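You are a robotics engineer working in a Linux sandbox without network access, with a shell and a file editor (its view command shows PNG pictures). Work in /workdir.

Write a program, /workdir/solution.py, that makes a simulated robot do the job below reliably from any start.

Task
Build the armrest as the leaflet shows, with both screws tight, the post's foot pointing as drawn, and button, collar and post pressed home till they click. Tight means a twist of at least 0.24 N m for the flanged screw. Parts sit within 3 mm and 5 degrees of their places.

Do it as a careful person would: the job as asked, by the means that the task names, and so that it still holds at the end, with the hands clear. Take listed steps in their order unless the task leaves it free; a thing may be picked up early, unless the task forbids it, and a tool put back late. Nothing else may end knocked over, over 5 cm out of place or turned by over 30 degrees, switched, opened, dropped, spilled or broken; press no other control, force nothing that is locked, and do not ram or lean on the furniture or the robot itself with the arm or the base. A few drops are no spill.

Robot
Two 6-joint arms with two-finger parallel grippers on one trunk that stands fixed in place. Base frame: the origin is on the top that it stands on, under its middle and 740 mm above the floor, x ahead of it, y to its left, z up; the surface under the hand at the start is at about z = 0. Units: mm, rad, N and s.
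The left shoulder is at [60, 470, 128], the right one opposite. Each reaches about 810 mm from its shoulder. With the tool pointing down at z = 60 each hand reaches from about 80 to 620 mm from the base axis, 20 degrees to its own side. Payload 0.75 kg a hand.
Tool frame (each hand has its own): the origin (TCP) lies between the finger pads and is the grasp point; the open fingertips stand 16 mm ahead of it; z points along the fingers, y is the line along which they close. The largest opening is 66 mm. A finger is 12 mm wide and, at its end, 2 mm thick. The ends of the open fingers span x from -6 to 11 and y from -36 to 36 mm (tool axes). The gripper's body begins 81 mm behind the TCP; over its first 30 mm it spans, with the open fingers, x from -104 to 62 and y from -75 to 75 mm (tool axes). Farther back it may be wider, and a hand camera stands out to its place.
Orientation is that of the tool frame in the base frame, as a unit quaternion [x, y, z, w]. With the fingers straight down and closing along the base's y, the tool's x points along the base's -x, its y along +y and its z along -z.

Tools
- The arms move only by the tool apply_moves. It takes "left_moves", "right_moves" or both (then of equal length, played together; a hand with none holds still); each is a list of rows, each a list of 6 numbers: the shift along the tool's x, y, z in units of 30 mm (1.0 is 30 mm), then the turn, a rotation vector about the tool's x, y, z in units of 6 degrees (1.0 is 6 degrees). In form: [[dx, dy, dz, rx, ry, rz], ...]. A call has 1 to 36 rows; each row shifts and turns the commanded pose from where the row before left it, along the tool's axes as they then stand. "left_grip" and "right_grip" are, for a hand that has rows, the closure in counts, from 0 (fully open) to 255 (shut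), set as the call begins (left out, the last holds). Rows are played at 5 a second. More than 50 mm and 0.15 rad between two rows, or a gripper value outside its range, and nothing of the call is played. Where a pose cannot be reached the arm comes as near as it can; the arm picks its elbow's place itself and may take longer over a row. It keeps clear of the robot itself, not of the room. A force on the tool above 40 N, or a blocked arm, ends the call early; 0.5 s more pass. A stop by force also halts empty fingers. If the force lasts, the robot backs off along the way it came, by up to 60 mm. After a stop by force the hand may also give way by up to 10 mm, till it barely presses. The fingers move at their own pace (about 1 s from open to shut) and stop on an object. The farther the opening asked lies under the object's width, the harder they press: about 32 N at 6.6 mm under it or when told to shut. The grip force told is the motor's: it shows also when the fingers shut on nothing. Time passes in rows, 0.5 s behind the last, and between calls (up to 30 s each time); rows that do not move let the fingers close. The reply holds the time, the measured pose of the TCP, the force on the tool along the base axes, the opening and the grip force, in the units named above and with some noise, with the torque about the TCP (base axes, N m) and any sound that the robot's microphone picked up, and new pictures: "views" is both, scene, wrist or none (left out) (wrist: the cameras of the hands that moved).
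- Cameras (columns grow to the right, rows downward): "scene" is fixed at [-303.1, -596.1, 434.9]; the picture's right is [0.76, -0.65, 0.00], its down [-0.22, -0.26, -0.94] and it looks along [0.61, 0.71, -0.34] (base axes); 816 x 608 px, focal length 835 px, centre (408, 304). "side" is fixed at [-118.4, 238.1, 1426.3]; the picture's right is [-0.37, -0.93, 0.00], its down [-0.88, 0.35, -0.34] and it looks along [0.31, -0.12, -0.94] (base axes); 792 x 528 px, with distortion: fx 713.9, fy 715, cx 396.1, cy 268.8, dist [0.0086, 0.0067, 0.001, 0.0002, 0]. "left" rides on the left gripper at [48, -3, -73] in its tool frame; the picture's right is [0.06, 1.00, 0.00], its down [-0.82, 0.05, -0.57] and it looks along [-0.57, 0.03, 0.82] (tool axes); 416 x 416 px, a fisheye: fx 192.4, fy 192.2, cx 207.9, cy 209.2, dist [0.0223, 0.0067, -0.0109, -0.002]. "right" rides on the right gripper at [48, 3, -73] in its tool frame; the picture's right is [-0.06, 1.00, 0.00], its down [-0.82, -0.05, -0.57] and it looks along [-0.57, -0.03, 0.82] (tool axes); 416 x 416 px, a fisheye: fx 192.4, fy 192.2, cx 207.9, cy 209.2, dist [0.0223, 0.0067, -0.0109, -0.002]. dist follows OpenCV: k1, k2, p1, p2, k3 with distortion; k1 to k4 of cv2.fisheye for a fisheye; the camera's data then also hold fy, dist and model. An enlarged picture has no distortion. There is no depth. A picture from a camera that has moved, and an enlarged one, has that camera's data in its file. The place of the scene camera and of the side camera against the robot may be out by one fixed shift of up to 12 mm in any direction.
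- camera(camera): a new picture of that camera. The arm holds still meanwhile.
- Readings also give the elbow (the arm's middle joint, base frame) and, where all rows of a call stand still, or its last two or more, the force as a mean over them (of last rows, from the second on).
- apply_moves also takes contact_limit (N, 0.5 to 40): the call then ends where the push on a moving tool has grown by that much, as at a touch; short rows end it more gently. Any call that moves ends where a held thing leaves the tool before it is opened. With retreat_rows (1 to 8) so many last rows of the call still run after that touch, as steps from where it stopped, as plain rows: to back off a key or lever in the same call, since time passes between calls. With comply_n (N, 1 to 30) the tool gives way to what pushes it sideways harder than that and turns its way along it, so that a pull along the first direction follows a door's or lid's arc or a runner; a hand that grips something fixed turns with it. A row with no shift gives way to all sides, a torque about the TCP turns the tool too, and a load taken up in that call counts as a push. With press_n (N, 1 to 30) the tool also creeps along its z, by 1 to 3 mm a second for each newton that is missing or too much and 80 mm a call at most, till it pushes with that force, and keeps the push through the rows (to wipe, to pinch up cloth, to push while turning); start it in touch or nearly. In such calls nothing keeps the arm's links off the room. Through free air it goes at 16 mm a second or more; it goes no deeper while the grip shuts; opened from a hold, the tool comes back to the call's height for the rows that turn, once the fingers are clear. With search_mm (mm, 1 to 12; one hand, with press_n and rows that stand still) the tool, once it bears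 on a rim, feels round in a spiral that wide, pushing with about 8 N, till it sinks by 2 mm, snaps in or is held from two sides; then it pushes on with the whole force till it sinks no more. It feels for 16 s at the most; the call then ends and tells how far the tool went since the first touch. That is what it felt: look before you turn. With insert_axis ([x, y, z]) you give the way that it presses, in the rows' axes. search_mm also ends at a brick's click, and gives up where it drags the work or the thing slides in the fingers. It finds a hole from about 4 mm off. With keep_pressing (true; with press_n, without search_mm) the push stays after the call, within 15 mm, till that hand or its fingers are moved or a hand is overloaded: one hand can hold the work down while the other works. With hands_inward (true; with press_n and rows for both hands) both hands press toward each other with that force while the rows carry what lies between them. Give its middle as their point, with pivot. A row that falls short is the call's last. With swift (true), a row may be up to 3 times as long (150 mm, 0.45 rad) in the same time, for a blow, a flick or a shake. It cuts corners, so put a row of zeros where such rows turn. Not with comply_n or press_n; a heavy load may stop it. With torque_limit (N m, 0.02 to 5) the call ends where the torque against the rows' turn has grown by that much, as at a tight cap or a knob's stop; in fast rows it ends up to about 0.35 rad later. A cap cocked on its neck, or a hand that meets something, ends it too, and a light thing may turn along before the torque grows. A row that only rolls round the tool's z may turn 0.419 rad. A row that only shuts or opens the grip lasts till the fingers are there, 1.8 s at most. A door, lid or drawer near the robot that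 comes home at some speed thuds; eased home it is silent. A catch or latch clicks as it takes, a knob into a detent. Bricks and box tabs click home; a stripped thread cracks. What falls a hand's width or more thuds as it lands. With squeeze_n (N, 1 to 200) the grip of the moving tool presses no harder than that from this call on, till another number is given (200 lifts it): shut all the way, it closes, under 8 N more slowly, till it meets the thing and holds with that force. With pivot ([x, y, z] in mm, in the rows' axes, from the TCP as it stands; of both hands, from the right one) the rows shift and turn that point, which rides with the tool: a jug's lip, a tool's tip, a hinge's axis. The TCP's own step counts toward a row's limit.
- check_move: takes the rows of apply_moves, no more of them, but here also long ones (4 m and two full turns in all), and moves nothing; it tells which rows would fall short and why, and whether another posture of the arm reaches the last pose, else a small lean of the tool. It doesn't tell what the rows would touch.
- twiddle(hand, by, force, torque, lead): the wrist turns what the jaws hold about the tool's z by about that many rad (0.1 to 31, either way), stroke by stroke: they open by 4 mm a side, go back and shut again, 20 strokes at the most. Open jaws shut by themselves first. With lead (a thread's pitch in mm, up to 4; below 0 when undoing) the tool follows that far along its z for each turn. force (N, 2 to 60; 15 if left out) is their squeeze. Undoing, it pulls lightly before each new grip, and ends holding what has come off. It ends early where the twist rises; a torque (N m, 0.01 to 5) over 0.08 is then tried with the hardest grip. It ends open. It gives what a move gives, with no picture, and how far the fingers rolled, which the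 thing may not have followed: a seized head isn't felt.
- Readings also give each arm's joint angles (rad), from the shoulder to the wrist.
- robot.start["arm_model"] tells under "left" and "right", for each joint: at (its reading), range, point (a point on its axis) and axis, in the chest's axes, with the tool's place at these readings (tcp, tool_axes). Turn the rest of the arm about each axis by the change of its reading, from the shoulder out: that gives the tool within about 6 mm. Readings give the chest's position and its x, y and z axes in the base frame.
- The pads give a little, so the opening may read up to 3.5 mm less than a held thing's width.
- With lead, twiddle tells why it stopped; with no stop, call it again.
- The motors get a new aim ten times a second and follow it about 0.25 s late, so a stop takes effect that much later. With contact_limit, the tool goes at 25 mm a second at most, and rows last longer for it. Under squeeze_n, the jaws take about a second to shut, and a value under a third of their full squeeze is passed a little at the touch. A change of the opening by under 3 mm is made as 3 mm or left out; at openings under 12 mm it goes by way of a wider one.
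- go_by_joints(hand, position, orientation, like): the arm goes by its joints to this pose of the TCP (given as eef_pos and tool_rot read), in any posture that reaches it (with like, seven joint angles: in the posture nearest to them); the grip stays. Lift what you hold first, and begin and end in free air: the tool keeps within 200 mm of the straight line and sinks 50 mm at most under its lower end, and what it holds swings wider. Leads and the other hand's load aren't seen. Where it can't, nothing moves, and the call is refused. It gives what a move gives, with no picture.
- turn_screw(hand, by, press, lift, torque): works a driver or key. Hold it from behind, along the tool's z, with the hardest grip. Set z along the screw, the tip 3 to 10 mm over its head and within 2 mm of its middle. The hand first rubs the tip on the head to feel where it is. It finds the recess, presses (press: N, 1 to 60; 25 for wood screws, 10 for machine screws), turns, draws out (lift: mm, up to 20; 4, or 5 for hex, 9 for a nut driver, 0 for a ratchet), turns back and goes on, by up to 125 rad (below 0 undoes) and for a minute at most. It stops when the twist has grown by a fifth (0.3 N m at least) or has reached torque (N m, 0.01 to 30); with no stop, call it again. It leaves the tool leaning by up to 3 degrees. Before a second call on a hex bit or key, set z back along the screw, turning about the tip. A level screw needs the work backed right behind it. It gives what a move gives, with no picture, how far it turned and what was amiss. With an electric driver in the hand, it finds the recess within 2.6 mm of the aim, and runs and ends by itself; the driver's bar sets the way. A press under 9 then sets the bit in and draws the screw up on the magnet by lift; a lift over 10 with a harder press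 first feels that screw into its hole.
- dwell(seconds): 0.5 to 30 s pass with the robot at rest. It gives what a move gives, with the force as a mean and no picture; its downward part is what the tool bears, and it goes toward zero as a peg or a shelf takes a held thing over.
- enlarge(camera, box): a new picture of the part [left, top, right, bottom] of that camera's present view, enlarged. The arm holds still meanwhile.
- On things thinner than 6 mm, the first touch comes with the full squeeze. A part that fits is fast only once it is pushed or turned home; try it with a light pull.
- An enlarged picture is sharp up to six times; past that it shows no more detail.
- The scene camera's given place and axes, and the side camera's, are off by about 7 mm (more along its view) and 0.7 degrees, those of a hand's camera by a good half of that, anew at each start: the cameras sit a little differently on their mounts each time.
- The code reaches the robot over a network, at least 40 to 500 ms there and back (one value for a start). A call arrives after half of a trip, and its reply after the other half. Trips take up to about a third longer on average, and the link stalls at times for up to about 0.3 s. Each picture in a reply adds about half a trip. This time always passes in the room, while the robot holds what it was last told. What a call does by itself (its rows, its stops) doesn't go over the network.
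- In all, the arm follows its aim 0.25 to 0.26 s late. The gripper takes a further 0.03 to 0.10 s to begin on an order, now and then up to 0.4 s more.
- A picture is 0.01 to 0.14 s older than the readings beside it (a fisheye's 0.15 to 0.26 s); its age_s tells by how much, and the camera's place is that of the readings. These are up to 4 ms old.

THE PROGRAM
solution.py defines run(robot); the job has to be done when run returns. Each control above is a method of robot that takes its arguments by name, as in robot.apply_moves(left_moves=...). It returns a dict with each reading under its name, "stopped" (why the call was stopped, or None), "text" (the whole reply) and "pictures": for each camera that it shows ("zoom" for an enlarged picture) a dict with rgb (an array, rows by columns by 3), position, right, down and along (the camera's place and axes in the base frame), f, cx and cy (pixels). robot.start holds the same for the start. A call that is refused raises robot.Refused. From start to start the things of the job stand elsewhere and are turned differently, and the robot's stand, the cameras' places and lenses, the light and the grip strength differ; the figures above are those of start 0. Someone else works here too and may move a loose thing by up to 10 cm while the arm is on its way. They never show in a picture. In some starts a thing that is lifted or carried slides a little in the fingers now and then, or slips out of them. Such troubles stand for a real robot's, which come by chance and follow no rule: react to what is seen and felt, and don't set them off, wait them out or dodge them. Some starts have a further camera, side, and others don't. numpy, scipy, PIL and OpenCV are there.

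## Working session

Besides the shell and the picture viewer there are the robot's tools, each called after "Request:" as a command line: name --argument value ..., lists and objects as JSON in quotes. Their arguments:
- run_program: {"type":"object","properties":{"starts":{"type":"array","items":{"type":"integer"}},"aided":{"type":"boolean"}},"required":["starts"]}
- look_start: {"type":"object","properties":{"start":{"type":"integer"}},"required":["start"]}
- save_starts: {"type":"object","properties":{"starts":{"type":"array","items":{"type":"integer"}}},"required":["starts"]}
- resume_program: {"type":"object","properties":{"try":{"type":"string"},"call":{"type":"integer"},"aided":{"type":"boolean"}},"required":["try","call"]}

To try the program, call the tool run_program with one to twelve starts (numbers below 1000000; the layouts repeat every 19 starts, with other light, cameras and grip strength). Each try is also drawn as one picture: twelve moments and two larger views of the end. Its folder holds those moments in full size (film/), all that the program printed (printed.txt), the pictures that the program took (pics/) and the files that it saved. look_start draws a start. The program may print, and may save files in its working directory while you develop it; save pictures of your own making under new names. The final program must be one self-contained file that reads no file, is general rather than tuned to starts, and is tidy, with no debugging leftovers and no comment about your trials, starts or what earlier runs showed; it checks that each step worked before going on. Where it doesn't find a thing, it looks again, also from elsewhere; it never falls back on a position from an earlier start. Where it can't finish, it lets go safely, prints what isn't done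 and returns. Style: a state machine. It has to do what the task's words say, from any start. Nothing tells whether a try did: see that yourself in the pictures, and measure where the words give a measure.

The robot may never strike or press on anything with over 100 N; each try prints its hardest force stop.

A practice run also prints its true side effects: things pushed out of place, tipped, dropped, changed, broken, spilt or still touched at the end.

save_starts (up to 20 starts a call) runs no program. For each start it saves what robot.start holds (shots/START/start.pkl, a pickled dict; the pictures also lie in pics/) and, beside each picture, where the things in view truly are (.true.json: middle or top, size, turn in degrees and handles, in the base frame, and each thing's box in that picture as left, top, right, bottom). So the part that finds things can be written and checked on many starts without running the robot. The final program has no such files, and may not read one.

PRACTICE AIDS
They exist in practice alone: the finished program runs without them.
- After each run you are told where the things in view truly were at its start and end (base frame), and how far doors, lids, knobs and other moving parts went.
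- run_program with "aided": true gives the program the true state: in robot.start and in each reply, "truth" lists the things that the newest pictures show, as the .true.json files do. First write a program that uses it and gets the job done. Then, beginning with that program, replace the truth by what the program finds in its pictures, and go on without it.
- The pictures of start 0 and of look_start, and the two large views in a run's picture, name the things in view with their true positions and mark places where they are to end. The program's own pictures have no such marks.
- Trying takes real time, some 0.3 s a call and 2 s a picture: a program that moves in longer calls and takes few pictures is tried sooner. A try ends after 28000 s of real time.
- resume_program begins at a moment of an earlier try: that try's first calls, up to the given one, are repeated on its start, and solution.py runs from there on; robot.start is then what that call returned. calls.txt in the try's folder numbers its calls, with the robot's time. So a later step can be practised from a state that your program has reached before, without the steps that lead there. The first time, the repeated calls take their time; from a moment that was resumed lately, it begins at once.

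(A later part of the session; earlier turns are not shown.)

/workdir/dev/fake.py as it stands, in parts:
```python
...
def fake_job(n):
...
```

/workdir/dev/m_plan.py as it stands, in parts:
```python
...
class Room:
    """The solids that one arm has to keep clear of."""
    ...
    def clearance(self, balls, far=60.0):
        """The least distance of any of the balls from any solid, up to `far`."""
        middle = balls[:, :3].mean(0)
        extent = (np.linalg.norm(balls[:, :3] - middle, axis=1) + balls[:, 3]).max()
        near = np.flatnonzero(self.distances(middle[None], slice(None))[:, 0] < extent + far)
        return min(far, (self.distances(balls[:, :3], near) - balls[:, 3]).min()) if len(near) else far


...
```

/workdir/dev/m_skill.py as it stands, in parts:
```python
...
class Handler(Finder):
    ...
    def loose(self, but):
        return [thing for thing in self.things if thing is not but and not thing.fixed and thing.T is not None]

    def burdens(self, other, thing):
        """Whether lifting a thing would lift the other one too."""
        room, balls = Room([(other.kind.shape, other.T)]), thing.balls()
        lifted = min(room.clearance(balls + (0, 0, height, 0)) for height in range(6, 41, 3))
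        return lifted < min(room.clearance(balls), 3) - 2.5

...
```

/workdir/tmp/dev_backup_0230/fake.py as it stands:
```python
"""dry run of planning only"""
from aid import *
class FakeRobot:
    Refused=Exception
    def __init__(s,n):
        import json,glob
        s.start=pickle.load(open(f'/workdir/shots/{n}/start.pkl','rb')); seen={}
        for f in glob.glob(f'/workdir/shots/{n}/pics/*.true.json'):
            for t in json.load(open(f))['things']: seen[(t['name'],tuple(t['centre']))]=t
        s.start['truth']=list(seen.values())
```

```bash
cd /workdir/tmp; cat > t72.py <<'E'
import sys; sys.path.insert(0,'/workdir/dev')
from fake import *
for n in range(19):
    c=fake_job(n); out=[]
    for t in c.loose(None):
        for o in c.loose(t):
            room, balls = Room([(o.kind.shape, o.T)]), t.balls()
            lifted = min(room.clearance(balls + (0, 0, height, 0)) for height in range(6, 41, 3)); now=room.clearance(balls)
            if lifted<6: out.append(f'{o.kind.name} on {t.kind.name} now {now:.1f} lifted {lifted:.1f} {c.burdens(o,t)}')
    if out: print(n,out)
E
python t72.py; (timeout 500 python t50.py 0 > o0.txt &  timeout 500 python t50.py 1 > o1.txt; wait); sort -n o0.txt o1.txt | cut -c1-260
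```

```text
1 ['collar on post now -0.3 lifted 5.7 False', 'post on collar now -0.6 lifted -9.5 True']
6 ['post on screwdriver now -6.3 lifted -9.9 True', 'screwdriver on post now 7.9 lifted -0.8 True']
9 ['post on screwdriver now 4.1 lifted 3.6 False', 'screwdriver on post now 1.9 lifted 2.2 False']
10 ['post on screw now 8.4 lifted 4.2 False']
12 ['button on post now 1.2 lifted 1.2 False', 'post on button now 0.5 lifted 0.6 False']
13 ['collar on post now -1.0 lifted 4.5 False', 'post on collar now -1.1 lifted -1.5 False']
16 ['post on screw now 10.8 lifted 5.5 False']
 0 A[5s] pla:l0/0(2) sle:l0/0(1) scr:r0/0(2) scr:l10/10(2) drv:1 spr:r20/20(5) but:r10/10(1) col:r20/20(3) pos:r16/73(14)
 1 <scr l0/0 z5 to [185.0 60.0] tilt 180> A[11s] pla:l10/10(2) sle:l10/10(1) scr:r0/0(1) <scr l50/45 z5 to [230.0 165.0] tilt 85> scr:l38/20(5) drv:1 spr:r10/10(2) but:r20/20(2) <pos l28/16 z122 to [500.0 405.0] tilt 88> col:r30/30(23) <pos l7/7 z122 to [215.0
 2 A[5s] pla:l10/10(4) sle:l20/20(2) scr:r0/0h(27) scr:l10/10(2) drv:1 spr:r10/10(2) but:r10/10(1) col:r20/20(2) <pos r3/2 z95 to [500.0 -420.0] tilt 88> pos:r16/73(13)
 3 A[5s] pla:l10/10(2) sle:l10/10(1) scr:r0/0(1) scr:l0/0(2) drv:1 spr:r10/10(2) but:r10/10(1) col:r30/30(7) <pos r8/2 z95 to [500.0 -390.0] tilt 88> pos:r16/73(13)
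 4 A[5s] pla:l0/0(2) sle:l10/10(0) scr:r0/0(2) scr:l0/0(1) drv:2 spr:r20/20(6) but:r20/20(2) col:r10/10(1) pos:r11/73(13)
 5 A[4s] pla:l10/10(4) sle:l20/20(2) scr:r0/0(1) scr:l30/30(5) drv:1 spr:r10/10(2) but:r10/10(1) col:r20/20(8) pos:r15/73(13)
 6 A[4s] pla:l10/10(4) sle:l20/20(2) scr:r0/0(1) scr:r18/40(7) drv:1 spr:r10/10(2) but:r10/10(1) col:r30/30(10) <scr r20/19 z170 to [140.0 -225.0] tilt 88> pos:r28/73(14)
 7 A[6s] pla:l10/10(4) sle:l20/20(2) scr:r0/0h(27) scr:l0/0(1) drv:1 spr:r10/10(2) but:r10/10(1) col:r20/20(2) <pos r2/2 z95 to [140.0 -210.0] tilt 88> pos:r16/73(13)
 8 A[5s] pla:l10/10(4) sle:l20/20(2) scr:r20/20(6) scr:l0/0(1) drv:1 spr:r10/10(3) but:r10/10(1) col:r20/20(2) pos:r16/73(13)
 9 A[5s] pla:l0/0(3) sle:l0/0(0) scr:r10/10(2) scr:l0/0(1) drv:1 spr:l10/10(5) but:r20/20(2) col:l20/20(2) pos:r16/73(17)
10 A[6s] pla:l10/10(4) sle:l20/20(2) scr:r0/0h(27) scr:l0/0(1) drv:1 spr:r42/48(13) but:r40/40(10) col:r20/20(2) <pos r11/19 z95 to [140.0 -210.0] tilt 88> pos:r16/73(13)
11 A[5s] pla:l10/10(4) sle:l20/20(2) scr:r0/0h(28) scr:l0/0(1) drv:1 spr:r10/10(2) but:r10/10(1) col:r20/20(2) <pos r4/2 z95 to [140.0 -210.0] tilt 88> pos:r16/73(13)
12 <scr r20/20 z13 to [365.0 -225.0] tilt 0> A[11s] pla:l10/10(4) sle:l20/20(2) scr:r0/0(1) scr:l0/0(1) drv:1 <spr l15/0 z18 to [230.0 90.0] tilt 90> spr:r42/48(13) but:r10/10(1) col:r20/20(2) pos:r16/73(16)
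13 A[4s] pla:l10/10(4) sle:l20/20(2) scr:r0/0(1) scr:l20/20(5) drv:1 spr:r10/10(2) but:r10/10(1) <col r0/0 z15 to [440.0 -360.0] tilt 0> col:r20/20(2) pos:r22/73(14)
14 A[5s] pla:l0/0(2) sle:l10/10(0) scr:r10/10(2) scr:l20/20(5) drv:1 spr:r20/20(3) but:r20/20(2) col:l10/10(1) pos:r16/73(13)
15 A[8s] pla:l10/10(2) sle:l10/10(1) scr:r0/0(1) scr:l20/20(4) drv:1 <spr l0/0 z18 to [260.0 150.0] tilt 90> spr:l42/48(13) but:r10/10(1) col:r30/30(5) pos:r16/73(13)
16 <pos l21/73 z95 to [470.0 375.0] tilt 180> A[15s] pla:l0/0(2) sle:l10/10(0) scr:r20/20(4) scr:l10/10(2) drv:1 spr:r10/10(2) but:r10/10(1) col:r20/20(5) <pos l73/19 z95 to [455.0 405.0] tilt 88> pos:l16/73(13)
17 A[5s] pla:l0/0(2) sle:l0/0(1) scr:l10/10(4) scr:l0/0(2) drv:1 spr:r10/10(2) but:r10/10(1) col:r20/20(3) pos:r16/73(16)
18 A[5s] pla:l10/10(4) sle:l20/20(2) scr:r0/0(1) scr:l0/0(1) drv:1 spr:r10/10(3) but:r10/10(1) col:r40/40(7) pos:r16/73(14)
```

Request:
run_program --starts '[1,3,4,5,6,7,9,10,12,13,15,16]' --aided true

```text
start 1: the program ran to its end; ended at 1760 s after 1106 calls; force stops 4, the hardest at 40 N; side effects: none; picture: runs/050_start1/film.png
truly, at the start (base frame, mm): backing plate middle [385.0, 240.0, 24.0], turned 0.0 degrees; arm sleeve middle [324.0, 425.0, 50.0], turned 60.0 degrees; button spring middle [245.0, -217.0, 13.0], turned 121.0 degrees; flanged screw middle [234.0, 2.0, 9.0], turned -16.0 degrees; flanged screw middle [237.0, -148.0, 9.0], turned -43.0 degrees; height button middle [298.0, 108.0, 11.0], turned 76.0 degrees; guide collar middle [487.0, -4.0, 13.0], turned 98.0 degrees; arm post middle [519.0, 18.0, 39.0], turned 96.0 degrees; arm pad middle [395.0, 35.0, 31.0], turned -90.0 degrees; cross screwdriver middle [447.0, -292.0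, 15.0], turned -13.0 degrees; leaflet middle [676.0, 78.0, 133.0], turned -88.0 degrees
truly, at the end (base frame, mm): backing plate middle [395.0, 35.0, 40.0], turned -90.0 degrees; arm sleeve middle [395.0, 35.0, 92.0], turned -90.0 degrees; button spring middle [395.0, -17.0, 64.0], turned -71.0 degrees; flanged screw middle [395.0, 120.0, 47.0], turned -134.0 degrees; flanged screw middle [394.0, -50.0, 47.0], turned 55.0 degrees; height button middle [395.0, -18.0, 70.0], turned 136.0 degrees; guide collar middle [395.0, 35.0, 139.0], turned 91.0 degrees; arm post middle [216.0, 180.0, 22.0], turned 90.0 degrees; cross screwdriver middle [447.0, -293.0, 15.0], turned -15.0 degrees; arm pad middle [395.0, 35.0, 31.0], turned -90.0 degrees; insulating tape middle [685.0, 515.0, 10.0], turned -90.0 degrees
pressing the collar home: the right hand was stopped: stopped in row 3 (right hand): the force on the tool passed its limit at 40 N (the readings are from after the stop); the commanded pose is now the measured one
pressing the post home: the right hand was stopped: stopped in row 5 (right hand): the arm was blocked; the commanded pose is now the measured one
pressing the post home: the right hand was stopped: stopped in row 5 (right hand): the force on the tool passed its limit at 40 N (the readings are from after the stop); the commanded pose is now the measured one
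pressing the post home: the right hand was stopped: stopped in row 4 (right hand): the force on the tool passed its limit at 40 N (the readings are from after the stop); the commanded pose is now the measured one
pressing the post home: the right hand was stopped: stopped in row 5 (right hand): the force on the tool passed its limit at 40 N (the readings are from after the stop); the commanded pose is now the measured one
pressing the post home: the right hand was stopped: stopped in row 7 (right hand): the arm was blocked; the commanded pose is now the measured one
pressing the post home: the right hand was stopped: stopped in row 10 (right hand): the arm was blocked; the commanded pose is now the measured one
pressing the post home: the right hand was stopped: stopped in row 6 (right hand): the arm was blocked; the commanded pose is now the measured one
pressing the post home: the right hand was stopped: stopped in row 9 (right hand): the arm was blocked; the commanded pose is now the measured one
Not done: pressing the post home

start 3: the program ran to its end; ended at 1370 s after 860 calls; force stops 0; side effects: none; picture: runs/050_start3/film.png
truly, at the start (base frame, mm): backing plate middle [385.0, 240.0, 24.0], turned 0.0 degrees; arm sleeve middle [417.0, 375.0, 50.0], turned -14.0 degrees; button spring middle [283.0, -184.0, 13.0], turned 31.0 degrees; flanged screw middle [366.0, -143.0, 9.0], turned 36.0 degrees; flanged screw middle [238.0, -49.0, 9.0], turned 122.0 degrees; height button middle [161.0, -61.0, 11.0], turned 169.0 degrees; guide collar middle [618.0, -181.0, 9.0], turned -34.0 degrees; arm post middle [235.0, 43.0, 30.0], turned -180.0 degrees; arm pad middle [395.0, 35.0, 31.0], turned -90.0 degrees; cross screwdriver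 middle [293.0, -279.0, 15.0], turned -8.0 degrees; leaflet middle [649.0, 149.0, 133.0], turned -87.0 degrees
truly, at the end (base frame, mm): backing plate middle [395.0, 36.0, 40.0], turned -90.0 degrees; arm sleeve middle [395.0, 35.0, 92.0], turned -90.0 degrees; button spring middle [394.0, -18.0, 64.0], turned -160.0 degrees; flanged screw middle [395.0, -50.0, 47.0], turned 144.0 degrees; flanged screw middle [395.0, 120.0, 47.0], turned -5.0 degrees; height button middle [395.0, -18.0, 70.0], turned 78.0 degrees; guide collar middle [395.0, 35.0, 139.0], turned 90.0 degrees; arm post middle [431.0, 35.0, 129.0], turned -91.0 degrees; cross screwdriver middle [288.0, -277.0, 15.0], turned -7.0 degrees; arm pad middle [395.0, 35.0, 31.0], turned -90.0 degrees; leaflet middle [649.0, 149.0, 133.0], turned -87.0 degrees
pressing the post home: the post could not be taken
The armrest is built.

start 4: the program ran to its end; ended at 1122 s after 735 calls; force stops 0; side effects: none; picture: runs/050_start4/film.png
truly, at the start (base frame, mm): backing plate middle [285.0, 190.0, 24.0], turned 0.0 degrees; arm sleeve middle [308.0, 362.0, 50.0], turned -91.0 degrees; button spring middle [378.0, 61.0, 13.0], turned -119.0 degrees; flanged screw middle [186.0, -55.0, 21.0], turned -118.0 degrees; flanged screw middle [182.0, 285.0, 9.0], turned -163.0 degrees; height button middle [127.0, -68.0, 11.0], turned -128.0 degrees; guide collar middle [200.0, -210.0, 9.0], turned -11.0 degrees; arm post middle [383.0, -106.0, 28.0], turned 65.0 degrees; arm pad middle [295.0, -15.0, 31.0], turned -90.0 degrees; leaflet middle [579.0, 25.0, 133.0], turned -90.0 degrees; insulating tape middle [585.0, 465.0, 10.0], turned -90.0 degrees; cross screwdriver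 middle [229.0, -346.0, 15.0], turned -38.0 degrees
truly, at the end (base frame, mm): backing plate middle [294.0, -16.0, 40.0], turned 90.0 degrees; arm sleeve middle [294.0, -16.0, 92.0], turned 90.0 degrees; button spring middle [207.0, -67.0, 6.0], turned -19.0 degrees; flanged screw middle [294.0, -100.0, 47.0], turned 87.0 degrees; flanged screw middle [295.0, 70.0, 47.0], turned 28.0 degrees; height button middle [127.0, -68.0, 11.0], turned -128.0 degrees; guide collar middle [200.0, -210.0, 9.0], turned -11.0 degrees; arm post middle [383.0, -106.0, 28.0], turned 65.0 degrees; cross screwdriver middle [224.0, -346.0, 13.0], turned -39.0 degrees; insulating tape middle [585.0, 465.0, 10.0], turned -90.0 degrees; marker pen middle [605.0, -455.0, 9.0], turned -105.0 degrees
setting the spring in: the spring is not in its place
setting the spring in: no hand can take the spring as it lies
setting the spring in: no hand can take the spring as it lies
setting the spring in: no hand can take the spring as it lies
setting the spring in: no hand can take the spring as it lies
setting the spring in: no hand can take the spring as it lies
setting the spring in: no hand can take the spring as it lies
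setting the spring in: no hand can take the spring as it lies
Not done: setting the spring in; pressing the button home; pressing the collar home; pressing the post home

start 5: the program ran to its end; ended at 1109 s after 672 calls; force stops 0; side effects: none; picture: runs/050_start5/film.png
truly, at the start (base frame, mm): backing plate middle [385.0, 190.0, 24.0], turned 0.0 degrees; arm sleeve middle [369.0, 276.0, 50.0], turned -173.0 degrees; button spring middle [256.0, 92.0, 13.0], turned 65.0 degrees; flanged screw middle [179.0, -163.0, 9.0], turned -77.0 degrees; flanged screw middle [274.0, -255.0, 9.0], turned 138.0 degrees; height button middle [286.0, 44.0, 11.0], turned -114.0 degrees; guide collar middle [530.0, -139.0, 9.0], turned 66.0 degrees; arm post middle [530.0, -230.0, 22.0], turned 90.0 degrees; arm pad middle [395.0, -15.0, 31.0], turned -90.0 degrees; cross screwdriver middle [334.0, -333.0, 15.0], turned -12.0 degrees; leaflet middle [666.0, 50.0, 133.0], turned -86.0 degrees
truly, at the end (base frame, mm): backing plate middle [394.0, -14.0, 40.0], turned 90.0 degrees; arm sleeve middle [395.0, -15.0, 92.0], turned -91.0 degrees; button spring middle [394.0, -67.0, 64.0], turned 89.0 degrees; flanged screw middle [395.0, 71.0, 47.0], turned 92.0 degrees; flanged screw middle [394.0, -99.0, 47.0], turned -155.0 degrees; height button middle [394.0, -68.0, 70.0], turned -81.0 degrees; guide collar middle [395.0, -15.0, 139.0], turned 89.0 degrees; arm post middle [431.0, -16.0, 129.0], turned -92.0 degrees; cross screwdriver middle [335.0, -332.0, 15.0], turned -12.0 degrees; insulating tape middle [685.0, 465.0, 10.0], turned -90.0 degrees; arm pad middle [395.0, -14.0, 31.0], turned -90.0 degrees
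The armrest is built.

start 6: the program ran to its end; ended at 1646 s after 1215 calls; force stops 0; side effects: none; picture: runs/050_start6/film.png
truly, at the start (base frame, mm): backing plate middle [385.0, 190.0, 24.0], turned 0.0 degrees; arm sleeve middle [466.0, 344.0, 50.0], turned 16.0 degrees; button spring middle [536.0, -183.0, 13.0], turned -151.0 degrees; flanged screw middle [260.0, -254.0, 9.0], turned 17.0 degrees; flanged screw middle [308.0, -79.0, 6.0], turned -98.0 degrees; height button middle [253.0, -135.0, 11.0], turned -132.0 degrees; guide collar middle [523.0, -29.0, 9.0], turned -34.0 degrees; arm post middle [450.0, -253.0, 41.0], turned -139.0 degrees; arm pad middle [395.0, -15.0, 31.0], turned -90.0 degrees; cross screwdriver middle [375.0, -325.0, 15.0], turned -1.0 degrees; leaflet middle [679.0, 25.0, 133.0], turned -90.0 degrees
truly, at the end (base frame, mm): backing plate middle [396.0, -15.0, 40.0], turned -90.0 degrees; arm sleeve middle [396.0, -15.0, 92.0], turned -90.0 degrees; button spring middle [396.0, -68.0, 64.0], turned -12.0 degrees; flanged screw middle [396.0, -100.0, 47.0], turned 170.0 degrees; flanged screw middle [396.0, 70.0, 47.0], turned -27.0 degrees; height button middle [396.0, -68.0, 70.0], turned 78.0 degrees; guide collar middle [396.0, -15.0, 139.0], turned -90.0 degrees; arm post middle [433.0, -14.0, 129.0], turned -90.0 degrees; cross screwdriver middle [375.0, -322.0, 15.0], turned -1.0 degrees; insulating tape middle [685.0, 465.0, 10.0], turned -90.0 degrees
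tightening the screws: the right hand was stopped: stopped in row 4 (right hand): the held thing left the tool; the commanded pose is now the measured one
tightening the screws: the screwdriver has swung in the fingers
tightening the screws: the screwdriver has swung in the fingers
tightening the screws: the screwdriver has swung in the fingers
tightening the screws: the screwdriver has swung in the fingers
tightening the screws: the screwdriver has swung in the fingers
tightening the screws: the screwdriver has swung in the fingers
The armrest is built.

start 7: the program ran to its end; ended at 1082 s after 752 calls; force stops 0; side effects: none; picture: runs/050_start7/film.png
truly, at the start (base frame, mm): backing plate middle [385.0, 190.0, 24.0], turned 0.0 degrees; arm sleeve middle [459.0, 363.0, 50.0], turned -100.0 degrees; button spring middle [265.0, -142.0, 13.0], turned 66.0 degrees; flanged screw middle [430.0, -167.0, 9.0], turned -127.0 degrees; flanged screw middle [294.0, 109.0, 9.0], turned 53.0 degrees; height button middle [228.0, -52.0, 11.0], turned -90.0 degrees; guide collar middle [328.0, -210.0, 9.0], turned -95.0 degrees; arm post middle [503.0, -185.0, 22.0], turned 125.0 degrees; arm pad middle [395.0, -15.0, 31.0], turned -90.0 degrees; cross screwdriver middle [379.0, -355.0, 15.0], turned 17.0 degrees; leaflet middle [679.0, 25.0, 133.0], turned -90.0 degrees
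truly, at the end (base frame, mm): backing plate middle [396.0, -14.0, 40.0], turned -90.0 degrees; arm sleeve middle [396.0, -14.0, 92.0], turned -90.0 degrees; button spring middle [396.0, -67.0, 64.0], turned -135.0 degrees; flanged screw middle [396.0, -99.0, 47.0], turned 171.0 degrees; flanged screw middle [396.0, 71.0, 47.0], turned -129.0 degrees; height button middle [396.0, -67.0, 70.0], turned -180.0 degrees; guide collar middle [396.0, -14.0, 139.0], turned 90.0 degrees; arm post middle [433.0, -14.0, 129.0], turned -90.0 degrees; cross screwdriver middle [379.0, -355.0, 15.0], turned 17.0 degrees; insulating tape middle [685.0, 465.0, 10.0], turned -90.0 degrees
setting the sleeve over the studs: the left hand was stopped: stopped in row 8 (left hand): the held thing left the tool; the commanded pose is now the measured one
The armrest is built.

start 9: the program ran to its end; ended at 1276 s after 896 calls; force stops 1, the hardest at 40 N; side effects: none; picture: runs/050_start9/film.png
truly, at the start (base frame, mm): backing plate middle [335.0, 290.0, 24.0], turned 0.0 degrees; arm sleeve middle [336.0, 374.0, 50.0], turned 179.0 degrees; button spring middle [481.0, 67.0, 13.0], turned 84.0 degrees; flanged screw middle [454.0, 152.0, 9.0], turned -2.0 degrees; flanged screw middle [192.0, -148.0, 9.0], turned 110.0 degrees; height button middle [466.0, 1.0, 11.0], turned -86.0 degrees; guide collar middle [141.0, -27.0, 9.0], turned 25.0 degrees; arm post middle [403.0, -144.0, 22.0], turned -82.0 degrees; arm pad middle [345.0, 85.0, 31.0], turned -90.0 degrees; cross screwdriver middle [325.0, -226.0, 15.0], turned -4.0 degrees; leaflet middle [614.0, 115.0, 133.0], turned -93.0 degrees
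truly, at the end (base frame, mm): backing plate middle [345.0, 84.0, 40.0], turned -91.0 degrees; arm sleeve middle [344.0, 84.0, 92.0], turned -91.0 degrees; button spring middle [344.0, 32.0, 64.0], turned -151.0 degrees; flanged screw middle [346.0, 169.0, 47.0], turned -143.0 degrees; flanged screw middle [344.0, -1.0, 47.0], turned -25.0 degrees; height button middle [344.0, 31.0, 70.0], turned -65.0 degrees; guide collar middle [344.0, 84.0, 139.0], turned 89.0 degrees; arm post middle [381.0, 84.0, 129.0], turned -91.0 degrees; cross screwdriver middle [324.0, -225.0, 15.0], turned -6.0 degrees; arm pad middle [345.0, 84.0, 31.0], turned -91.0 degrees; leaflet middle [614.0, 115.0, 133.0], turned -93.0 degrees; insulating tape middle [635.0, 565.0, 10.0], turned -90.0 degrees; marker pen middle [655.0, -355.0, 9.0], turned -105.0 degrees
setting the screws in: the right hand was stopped: stopped in row 1 (right hand): the force on the tool passed its limit at 40 N (the readings are from after the stop); the commanded pose is now the measured one
tightening the screws: the screwdriver has swung in the fingers
The armrest is built.

start 10: the program ran to its end; ended at 512 s after 335 calls; force stops 0; side effects: none; picture: runs/050_start10/film.png
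truly, at the start (base frame, mm): backing plate middle [385.0, 190.0, 24.0], turned 0.0 degrees; arm sleeve middle [449.0, 352.0, 50.0], turned 156.0 degrees; button spring middle [274.0, -137.0, 5.0], turned 180.0 degrees; flanged screw middle [289.0, 65.0, 9.0], turned -40.0 degrees; flanged screw middle [296.0, -73.0, 9.0], turned 71.0 degrees; height button middle [526.0, 70.0, 11.0], turned -34.0 degrees; guide collar middle [510.0, -116.0, 9.0], turned 0.0 degrees; arm post middle [198.0, -41.0, 32.0], turned -172.0 degrees; arm pad middle [395.0, -15.0, 31.0], turned -90.0 degrees; cross screwdriver middle [443.0, -296.0, 15.0], turned -9.0 degrees; leaflet middle [677.0, 17.0, 133.0], turned -89.0 degrees
truly, at the end (base frame, mm): backing plate middle [396.0, -15.0, 40.0], turned 90.0 degrees; arm sleeve middle [395.0, -16.0, 92.0], turned -90.0 degrees; button spring middle [274.0, -137.0, 5.0], turned 180.0 degrees; flanged screw middle [289.0, 65.0, 9.0], turned -40.0 degrees; flanged screw middle [320.0, -82.0, 6.0], turned -176.0 degrees; height button middle [526.0, 70.0, 11.0], turned -34.0 degrees; guide collar middle [510.0, -116.0, 9.0], turned 0.0 degrees; arm post middle [198.0, -41.0, 32.0], turned -172.0 degrees; cross screwdriver middle [443.0, -296.0, 15.0], turned -9.0 degrees; insulating tape middle [685.0, 465.0, 10.0], turned -90.0 degrees
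setting the screws in: no hand can take the screw as it lies
setting the screws in: no hand can take the screw as it lies
setting the screws in: no hand can take the screw as it lies
setting the screws in: no hand can take the screw as it lies
setting the screws in: no hand can take the screw as it lies
setting the screws in: no hand can take the screw as it lies
setting the screws in: no hand can take the screw as it lies
setting the screws in: no hand can take the screw as it lies
Not done: setting the screws in; running the screws down; tightening the screws; putting the screwdriver back; setting the spring in; pressing the button home; pressing the collar home; pressing the post home

start 12: the program ran to its end; ended at 386 s after 252 calls; force stops 0; side effects: none; picture: runs/050_start12/film.png
truly, at the start (base frame, mm): backing plate middle [385.0, 190.0, 24.0], turned 0.0 degrees; arm sleeve middle [278.0, 370.0, 50.0], turned 4.0 degrees; button spring middle [475.0, 32.0, 5.0], turned 90.0 degrees; flanged screw middle [286.0, 275.0, 9.0], turned -22.0 degrees; flanged screw middle [469.0, -17.0, 9.0], turned 66.0 degrees; height button middle [541.0, -282.0, 11.0], turned 25.0 degrees; guide collar middle [124.0, -84.0, 9.0], turned 155.0 degrees; arm post middle [473.0, -205.0, 22.0], turned 105.0 degrees; arm pad middle [395.0, -15.0, 31.0], turned -90.0 degrees; cross screwdriver middle [316.0, -358.0, 15.0], turned 4.0 degrees; leaflet middle [677.0, 85.0, 133.0], turned -91.0 degrees
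truly, at the end (base frame, mm): backing plate middle [394.0, -15.0, 40.0], turned -90.0 degrees; arm sleeve middle [278.0, 370.0, 50.0], turned 4.0 degrees; button spring middle [475.0, 32.0, 5.0], turned 90.0 degrees; flanged screw middle [286.0, 275.0, 9.0], turned -22.0 degrees; flanged screw middle [380.0, -223.0, 9.0], turned 71.0 degrees; height button middle [541.0, -282.0, 11.0], turned 25.0 degrees; guide collar middle [124.0, -84.0, 9.0], turned 155.0 degrees; arm post middle [473.0, -205.0, 22.0], turned 105.0 degrees; cross screwdriver middle [316.0, -358.0, 15.0], turned 4.0 degrees; insulating tape middle [685.0, 465.0, 10.0], turned -90.0 degrees
setting the sleeve over the studs: the left hand was stopped: stopped in row 7 (left hand): the arm was blocked (upper arm on something outside); the commanded pose is now the measured one
setting the sleeve over the studs: the left hand was stopped: stopped in row 7 (left hand): the arm was blocked (upper arm on something outside); the commanded pose is now the measured one
setting the sleeve over the studs: the left hand was stopped: stopped in row 7 (left hand): the arm was blocked (upper arm on something outside); the commanded pose is now the measured one
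setting the sleeve over the studs: the left hand was stopped: stopped in row 7 (left hand): the arm was blocked (upper arm on something outside); the commanded pose is now the measured one
setting the sleeve over the studs: the left hand was stopped: stopped in row 7 (left hand): the arm was blocked (upper arm on something outside); the commanded pose is now the measured one
setting the sleeve over the studs: the left hand was stopped: stopped in row 7 (left hand): the arm was blocked (upper arm on something outside); the commanded pose is now the measured one
setting the sleeve over the studs: the left hand was stopped: stopped in row 7 (left hand): the arm was blocked (upper arm on something outside); the commanded pose is now the measured one
setting the sleeve over the studs: the left hand was stopped: stopped in row 7 (left hand): the arm was blocked (upper arm on something outside); the commanded pose is now the measured one
Not done: setting the sleeve over the studs; setting the screws in; running the screws down; tightening the screws; putting the screwdriver back; setting the spring in; pressing the button home; pressing the collar home; pressing the post home

start 13: the program ran to its end; ended at 260 s after 195 calls; force stops 0; side effects: none; picture: runs/050_start13/film.png
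truly, at the start (base frame, mm): backing plate middle [385.0, 190.0, 24.0], turned 0.0 degrees; arm sleeve middle [280.0, 327.0, 50.0], turned -25.0 degrees; button spring middle [196.0, -232.0, 13.0], turned -23.0 degrees; flanged screw middle [198.0, -82.0, 9.0], turned 35.0 degrees; flanged screw middle [526.0, 23.0, 9.0], turned 92.0 degrees; height button middle [376.0, -209.0, 11.0], turned -43.0 degrees; guide collar middle [494.0, -100.0, 9.0], turned 158.0 degrees; arm post middle [501.0, -211.0, 31.0], turned -62.0 degrees; arm pad middle [395.0, -15.0, 31.0], turned -90.0 degrees; cross screwdriver middle [284.0, -300.0, 15.0], turned 7.0 degrees; leaflet middle [679.0, 25.0, 133.0], turned -90.0 degrees
truly, at the end (base frame, mm): backing plate middle [395.0, -15.0, 40.0], turned -90.0 degrees; arm sleeve middle [280.0, 327.0, 50.0], turned -25.0 degrees; button spring middle [196.0, -232.0, 13.0], turned -23.0 degrees; flanged screw middle [198.0, -82.0, 9.0], turned 35.0 degrees; flanged screw middle [526.0, 23.0, 9.0], turned 92.0 degrees; height button middle [376.0, -209.0, 11.0], turned -43.0 degrees; guide collar middle [494.0, -100.0, 9.0], turned 158.0 degrees; arm post middle [501.0, -211.0, 31.0], turned -62.0 degrees; cross screwdriver middle [284.0, -300.0, 15.0], turned 7.0 degrees; insulating tape middle [685.0, 465.0, 10.0], turned -90.0 degrees; arm pad middle [395.0, -15.0, 31.0], turned -90.0 degrees
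setting the sleeve over the studs: the left hand was stopped: stopped in row 6 (left hand): the arm was blocked (upper arm on something outside); the commanded pose is now the measured one
setting the sleeve over the studs: the left hand was stopped: stopped in row 6 (left hand): the arm was blocked (upper arm on something outside); the commanded pose is now the measured one
setting the sleeve over the studs: the left hand was stopped: stopped in row 6 (left hand): the arm was blocked (upper arm on something outside); the commanded pose is now the measured one
setting the sleeve over the studs: the left hand was stopped: stopped in row 6 (left hand): the arm was blocked (upper arm on something outside); the commanded pose is now the measured one
setting the sleeve over the studs: the left hand was stopped: stopped in row 6 (left hand): the arm was blocked (upper arm on something outside); the commanded pose is now the measured one
setting the sleeve over the studs: the left hand was stopped: stopped in row 6 (left hand): the arm was blocked (upper arm on something outside); the commanded pose is now the measured one
setting the sleeve over the studs: the left hand was stopped: stopped in row 6 (left hand): the arm was blocked (upper arm on something outside); the commanded pose is now the measured one
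setting the sleeve over the studs: the left hand was stopped: stopped in row 6 (left hand): the arm was blocked (upper arm on something outside); the commanded pose is now the measured one
Not done: setting the sleeve over the studs; setting the screws in; running the screws down; tightening the screws; putting the screwdriver back; setting the spring in; pressing the button home; pressing the collar home; pressing the post home

start 15: the program ran to its end; ended at 2209 s after 1393 calls; force stops 4, the hardest at 40 N; side effects: none; picture: runs/050_start15/film.png
truly, at the start (base frame, mm): backing plate middle [385.0, 240.0, 24.0], turned 0.0 degrees; arm sleeve middle [335.0, 400.0, 50.0], turned -145.0 degrees; button spring middle [316.0, 97.0, 5.0], turned -92.0 degrees; flanged screw middle [171.0, -90.0, 9.0], turned -101.0 degrees; flanged screw middle [412.0, -201.0, 9.0], turned 87.0 degrees; height button middle [352.0, -135.0, 11.0], turned -161.0 degrees; guide collar middle [153.0, 61.0, 9.0], turned -69.0 degrees; arm post middle [185.0, -189.0, 22.0], turned 99.0 degrees; arm pad middle [395.0, 35.0, 31.0], turned -90.0 degrees; cross screwdriver middle [379.0, -281.0, 15.0], turned 11.0 degrees; leaflet middle [639.0, -30.0, 133.0], turned -93.0 degrees
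truly, at the end (base frame, mm): backing plate middle [393.0, 36.0, 40.0], turned -90.0 degrees; arm sleeve middle [394.0, 36.0, 92.0], turned -90.0 degrees; button spring middle [394.0, -18.0, 64.0], turned 111.0 degrees; flanged screw middle [394.0, 120.0, 47.0], turned 154.0 degrees; flanged screw middle [394.0, -50.0, 47.0], turned -30.0 degrees; height button middle [394.0, -17.0, 70.0], turned -161.0 degrees; guide collar middle [394.0, 41.0, 144.0], turned -90.0 degrees; arm post middle [437.0, -426.0, 22.0], turned 1.0 degrees; cross screwdriver middle [380.0, -278.0, 8.0], turned 12.0 degrees; arm pad middle [394.0, 35.0, 31.0], turned -90.0 degrees; insulating tape middle [685.0, 515.0, 10.0], turned -90.0 degrees
laying the parts within reach: no hand can take the spring as it lies
tightening the screws: the screwdriver's tip is not to be seen
pressing the collar home: the collar did not click home
pressing the collar home: the left hand was stopped: stopped in row 1 (left hand): the force on the tool passed its limit at 40 N (the readings are from after the stop); the commanded pose is now the measured one
pressing the collar home: the left hand was stopped: stopped in row 1 (left hand): the force on the tool passed its limit at 40 N (the readings are from after the stop); the commanded pose is now the measured one
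pressing the collar home: the collar did not click home
pressing the collar home: the collar did not click home
pressing the collar home: the collar did not click home
pressing the collar home: the left hand was stopped: stopped in row 1 (left hand): the force on the tool passed its limit at 40 N (the readings are from after the stop); the commanded pose is now the measured one
pressing the collar home: the left hand was stopped: stopped in row 1 (left hand): the force on the tool passed its limit at 40 N (the readings are from after the stop); the commanded pose is now the measured one
Not done: pressing the collar home; pressing the post home

start 16: the program ran to its end; ended at 1010 s after 716 calls; force stops 1, the hardest at 40 N; side effects: none; picture: runs/050_start16/film.png
truly, at the start (base frame, mm): backing plate middle [335.0, 240.0, 24.0], turned 0.0 degrees; arm sleeve middle [345.0, 418.0, 50.0], turned -88.0 degrees; button spring middle [277.0, -190.0, 13.0], turned 46.0 degrees; flanged screw middle [159.0, -22.0, 9.0], turned 92.0 degrees; flanged screw middle [506.0, -44.0, 9.0], turned -107.0 degrees; height button middle [498.0, -88.0, 11.0], turned -179.0 degrees; guide collar middle [443.0, -101.0, 9.0], turned 82.0 degrees; arm post middle [433.0, 23.0, 29.0], turned 15.0 degrees; arm pad middle [345.0, 35.0, 31.0], turned -90.0 degrees; cross screwdriver middle [448.0, -235.0, 15.0], turned 27.0 degrees; leaflet middle [629.0, 75.0, 133.0], turned -90.0 degrees
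truly, at the end (base frame, mm): backing plate middle [344.0, 35.0, 40.0], turned -90.0 degrees; arm sleeve middle [344.0, 34.0, 92.0], turned 90.0 degrees; button spring middle [443.0, 13.0, 5.0], turned 176.0 degrees; flanged screw middle [345.0, 120.0, 47.0], turned -117.0 degrees; flanged screw middle [344.0, -50.0, 47.0], turned 60.0 degrees; height button middle [386.0, -45.0, 51.0], turned 17.0 degrees; guide collar middle [443.0, -101.0, 9.0], turned 82.0 degrees; arm post middle [422.0, 54.0, 39.0], turned 15.0 degrees; cross screwdriver middle [450.0, -254.0, 15.0], turned 17.0 degrees; insulating tape middle [635.0, 515.0, 10.0], turned -90.0 degrees; arm pad middle [345.0, 35.0, 31.0], turned -90.0 degrees; marker pen middle [655.0, -405.0, 9.0], turned -105.0 degrees
laying the parts within reach: the left hand was stopped: stopped in row 5 (left hand): the force on the tool passed its limit at 40 N (the readings are from after the stop); the commanded pose is now the measured one
setting the spring in: the spring is not down in its place
pressing the button home: the button did not click home
pressing the button home: the button did not click home
pressing the button home: the button did not click home
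pressing the button home: the button did not click home
pressing the button home: the button did not click home
pressing the button home: the button did not click home
pressing the button home: the button did not click home
pressing the button home: the button did not click home
Not done: pressing the button home; pressing the collar home; pressing the post home
```

```bash
cd /workdir; for d in runs/050_*; do echo "== $d $(grep -c . $d/log.txt) $(grep checkpoint $d/log.txt | tail -1)"; grep -E "TROUBLE|Error" $d/log.txt | cut -c1-200 | head -8; done
```

```text
== runs/050_start1 351 checkpoint 804 POST real 1529 cpu 112
670 TROUBLE COLLAR m_hand.Stopped: the right hand was stopped: stopped in row 3 (right hand): the force on the tool passed its limit at 40 N (the readings are from after the stop); the commanded pose 
845 TROUBLE POST m_hand.Stopped: the right hand was stopped: stopped in row 5 (right hand): the arm was blocked; the commanded pose is now the measured one ['run', 'do_post', 'mount', 'set_in', 'trave
879 TROUBLE POST m_hand.Stopped: the right hand was stopped: stopped in row 5 (right hand): the force on the tool passed its limit at 40 N (the readings are from after the stop); the commanded pose is
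914 TROUBLE POST m_hand.Stopped: the right hand was stopped: stopped in row 4 (right hand): the force on the tool passed its limit at 40 N (the readings are from after the stop); the commanded pose is
955 TROUBLE POST m_hand.Stopped: the right hand was stopped: stopped in row 5 (right hand): the force on the tool passed its limit at 40 N (the readings are from after the stop); the commanded pose is
990 TROUBLE POST m_hand.Stopped: the right hand was stopped: stopped in row 7 (right hand): the arm was blocked; the commanded pose is now the measured one ['run', 'do_post', 'mount', 'set_in', 'trave
1023 TROUBLE POST m_hand.Stopped: the right hand was stopped: stopped in row 10 (right hand): the arm was blocked; the commanded pose is now the measured one ['run', 'do_post', 'mount', 'set_in', 'tra
1056 TROUBLE POST m_hand.Stopped: the right hand was stopped: stopped in row 6 (right hand): the arm was blocked; the commanded pose is now the measured one ['run', 'do_post', 'mount', 'set_in', 'trav
== runs/050_start10 85 checkpoint 142 INSERT real 399 cpu 56
174 TROUBLE INSERT m_hand.Trouble: no hand can take the screw as it lies ['run', 'do_insert', 'mount', 'set_in', 'fetch', 'rearrange']
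196 TROUBLE INSERT m_hand.Trouble: no hand can take the screw as it lies ['run', 'do_insert', 'mount', 'set_in', 'fetch', 'rearrange']
218 TROUBLE INSERT m_hand.Trouble: no hand can take the screw as it lies ['run', 'do_insert', 'mount', 'set_in', 'fetch', 'rearrange']
244 TROUBLE INSERT m_hand.Trouble: no hand can take the screw as it lies ['run', 'do_insert', 'mount', 'set_in', 'fetch', 'rearrange']
266 TROUBLE INSERT m_hand.Trouble: no hand can take the screw as it lies ['run', 'do_insert', 'mount', 'set_in', 'fetch', 'rearrange']
288 TROUBLE INSERT m_hand.Trouble: no hand can take the screw as it lies ['run', 'do_insert', 'mount', 'set_in', 'fetch', 'rearrange']
310 TROUBLE INSERT m_hand.Trouble: no hand can take the screw as it lies ['run', 'do_insert', 'mount', 'set_in', 'fetch', 'rearrange']
332 TROUBLE INSERT m_hand.Trouble: no hand can take the screw as it lies ['run', 'do_insert', 'mount', 'set_in', 'fetch', 'rearrange']
== runs/050_start12 75 checkpoint 155 SLEEVE real 403 cpu 65
164 TROUBLE SLEEVE m_hand.Stopped: the left hand was stopped: stopped in row 7 (left hand): the arm was blocked (upper arm on something outside); the commanded pose is now the measured one ['run', 'do
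176 TROUBLE SLEEVE m_hand.Stopped: the left hand was stopped: stopped in row 7 (left hand): the arm was blocked (upper arm on something outside); the commanded pose is now the measured one ['run', 'do
188 TROUBLE SLEEVE m_hand.Stopped: the left hand was stopped: stopped in row 7 (left hand): the arm was blocked (upper arm on something outside); the commanded pose is now the measured one ['run', 'do
200 TROUBLE SLEEVE m_hand.Stopped: the left hand was stopped: stopped in row 7 (left hand): the arm was blocked (upper arm on something outside); the commanded pose is now the measured one ['run', 'do
212 TROUBLE SLEEVE m_hand.Stopped: the left hand was stopped: stopped in row 7 (left hand): the arm was blocked (upper arm on something outside); the commanded pose is now the measured one ['run', 'do
224 TROUBLE SLEEVE m_hand.Stopped: the left hand was stopped: stopped in row 7 (left hand): the arm was blocked (upper arm on something outside); the commanded pose is now the measured one ['run', 'do
236 TROUBLE SLEEVE m_hand.Stopped: the left hand was stopped: stopped in row 7 (left hand): the arm was blocked (upper arm on something outside); the commanded pose is now the measured one ['run', 'do
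248 TROUBLE SLEEVE m_hand.Stopped: the left hand was stopped: stopped in row 7 (left hand): the arm was blocked (upper arm on something outside); the commanded pose is now the measured one ['run', 'do
== runs/050_start13 63 checkpoint 98 SLEEVE real 275 cpu 40
107 TROUBLE SLEEVE m_hand.Stopped: the left hand was stopped: stopped in row 6 (left hand): the arm was blocked (upper arm on something outside); the commanded pose is now the measured one ['run', 'do
119 TROUBLE SLEEVE m_hand.Stopped: the left hand was stopped: stopped in row 6 (left hand): the arm was blocked (upper arm on something outside); the commanded pose is now the measured one ['run', 'do
131 TROUBLE SLEEVE m_hand.Stopped: the left hand was stopped: stopped in row 6 (left hand): the arm was blocked (upper arm on something outside); the commanded pose is now the measured one ['run', 'do
143 TROUBLE SLEEVE m_hand.Stopped: the left hand was stopped: stopped in row 6 (left hand): the arm was blocked (upper arm on something outside); the commanded pose is now the measured one ['run', 'do
155 TROUBLE SLEEVE m_hand.Stopped: the left hand was stopped: stopped in row 6 (left hand): the arm was blocked (upper arm on something outside); the commanded pose is now the measured one ['run', 'do
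167 TROUBLE SLEEVE m_hand.Stopped: the left hand was stopped: stopped in row 6 (left hand): the arm was blocked (upper arm on something outside); the commanded pose is now the measured one ['run', 'do
179 TROUBLE SLEEVE m_hand.Stopped: the left hand was stopped: stopped in row 6 (left hand): the arm was blocked (upper arm on something outside); the commanded pose is now the measured one ['run', 'do
191 TROUBLE SLEEVE m_hand.Stopped: the left hand was stopped: stopped in row 6 (left hand): the arm was blocked (upper arm on something outside); the commanded pose is now the measured one ['run', 'do
== runs/050_start15 474 checkpoint 1172 COLLAR real 2180 cpu 346
69 TROUBLE ARRANGE m_hand.Trouble: no hand can take the spring as it lies ['run', 'do_arrange', 'keep_in_reach', 'rearrange']
756 TROUBLE TIGHTEN m_hand.Trouble: the screwdriver's tip is not to be seen ['run', 'do_tighten', 'tighten', 'sight_tip']
1240 TROUBLE COLLAR m_hand.Trouble: the collar did not click home ['run', 'do_collar', 'mount']
1256 TROUBLE COLLAR m_hand.Stopped: the left hand was stopped: stopped in row 1 (left hand): the force on the tool passed its limit at 40 N (the readings are from after the stop); the commanded pose i
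1278 TROUBLE COLLAR m_hand.Stopped: the left hand was stopped: stopped in row 1 (left hand): the force on the tool passed its limit at 40 N (the readings are from after the stop); the commanded pose i
1302 TROUBLE COLLAR m_hand.Trouble: the collar did not click home ['run', 'do_collar', 'mount']
1324 TROUBLE COLLAR m_hand.Trouble: the collar did not click home ['run', 'do_collar', 'mount']
1346 TROUBLE COLLAR m_hand.Trouble: the collar did not click home ['run', 'do_collar', 'mount']
== runs/050_start16 285 checkpoint 542 BUTTON real 1070 cpu 91
72 TROUBLE ARRANGE m_hand.Stopped: the left hand was stopped: stopped in row 5 (left hand): the force on the tool passed its limit at 40 N (the readings are from after the stop); the commanded pose is
517 TROUBLE SPRING m_hand.Trouble: the spring is not down in its place ['run', 'do_spring', 'mount', 'set_in', 'confirm']
597 TROUBLE BUTTON m_hand.Trouble: the button did not click home ['run', 'do_button', 'mount']
625 TROUBLE BUTTON m_hand.Trouble: the button did not click home ['run', 'do_button', 'mount']
649 TROUBLE BUTTON m_hand.Trouble: the button did not click home ['run', 'do_button', 'mount']
662 TROUBLE BUTTON m_hand.Trouble: the button did not click home ['run', 'do_button', 'mount']
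675 TROUBLE BUTTON m_hand.Trouble: the button did not click home ['run', 'do_button', 'mount']
687 TROUBLE BUTTON m_hand.Trouble: the button did not click home ['run', 'do_button', 'mount']
== runs/050_start3 344 checkpoint 860 DONE real 1636 cpu 96
816 TROUBLE POST m_hand.Trouble: the post could not be taken ['run', 'do_post', 'mount', 'set_in', 'fetch']
== runs/050_start4 238 checkpoint 545 SPRING real 1155 cpu 71
574 TROUBLE SPRING m_hand.Trouble: the spring is not in its place ['run', 'do_spring', 'mount', 'set_in', 'confirm']
596 TROUBLE SPRING m_hand.Trouble: no hand can take the spring as it lies ['run', 'do_spring', 'mount', 'set_in', 'fetch', 'rearrange']
614 TROUBLE SPRING m_hand.Trouble: no hand can take the spring as it lies ['run', 'do_spring', 'mount', 'set_in', 'fetch', 'rearrange']
640 TROUBLE SPRING m_hand.Trouble: no hand can take the spring as it lies ['run', 'do_spring', 'mount', 'set_in', 'fetch', 'rearrange']
662 TROUBLE SPRING m_hand.Trouble: no hand can take the spring as it lies ['run', 'do_spring', 'mount', 'set_in', 'fetch', 'rearrange']
680 TROUBLE SPRING m_hand.Trouble: no hand can take the spring as it lies ['run', 'do_spring', 'mount', 'set_in', 'fetch', 'rearrange']
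710 TROUBLE SPRING m_hand.Trouble: no hand can take the spring as it lies ['run', 'do_spring', 'mount', 'set_in', 'fetch', 'rearrange']
732 TROUBLE SPRING m_hand.Trouble: no hand can take the spring as it lies ['run', 'do_spring', 'mount', 'set_in', 'fetch', 'rearrange']
== runs/050_start5 272 checkpoint 672 DONE real 1323 cpu 80
== runs/050_start6 504 checkpoint 1215 DONE real 2047 cpu 125
422 TROUBLE TIGHTEN m_hand.Stopped: the right hand was stopped: stopped in row 4 (right hand): the held thing left the tool; the commanded pose is now the measured one ['run', 'do_tighten', 'tighten',
520 TROUBLE TIGHTEN m_hand.Trouble: the screwdriver has swung in the fingers ['run', 'do_tighten', 'tighten', 'sight_tip']
615 TROUBLE TIGHTEN m_hand.Trouble: the screwdriver has swung in the fingers ['run', 'do_tighten', 'tighten', 'sight_tip']
713 TROUBLE TIGHTEN m_hand.Trouble: the screwdriver has swung in the fingers ['run', 'do_tighten', 'tighten', 'sight_tip']
807 TROUBLE TIGHTEN m_hand.Trouble: the screwdriver has swung in the fingers ['run', 'do_tighten', 'tighten', 'sight_tip']
909 TROUBLE TIGHTEN m_hand.Trouble: the screwdriver has swung in the fingers ['run', 'do_tighten', 'tighten', 'sight_tip']
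999 TROUBLE TIGHTEN m_hand.Trouble: the screwdriver has swung in the fingers ['run', 'do_tighten', 'tighten', 'sight_tip']
== runs/050_start7 284 checkpoint 752 DONE real 1347 cpu 90
109 TROUBLE SLEEVE m_hand.Stopped: the left hand was stopped: stopped in row 8 (left hand): the held thing left the tool; the commanded pose is now the measured one ['run', 'do_sleeve', 'mount', 'set_
== runs/050_start9 332 checkpoint 896 DONE real 1498 cpu 112
234 TROUBLE INSERT m_hand.Stopped: the right hand was stopped: stopped in row 1 (right hand): the force on the tool passed its limit at 40 N (the readings are from after the stop); the commanded pose 
673 TROUBLE TIGHTEN m_hand.Trouble: the screwdriver has swung in the fingers ['run', 'do_tighten', 'tighten', 'sight_tip']
```

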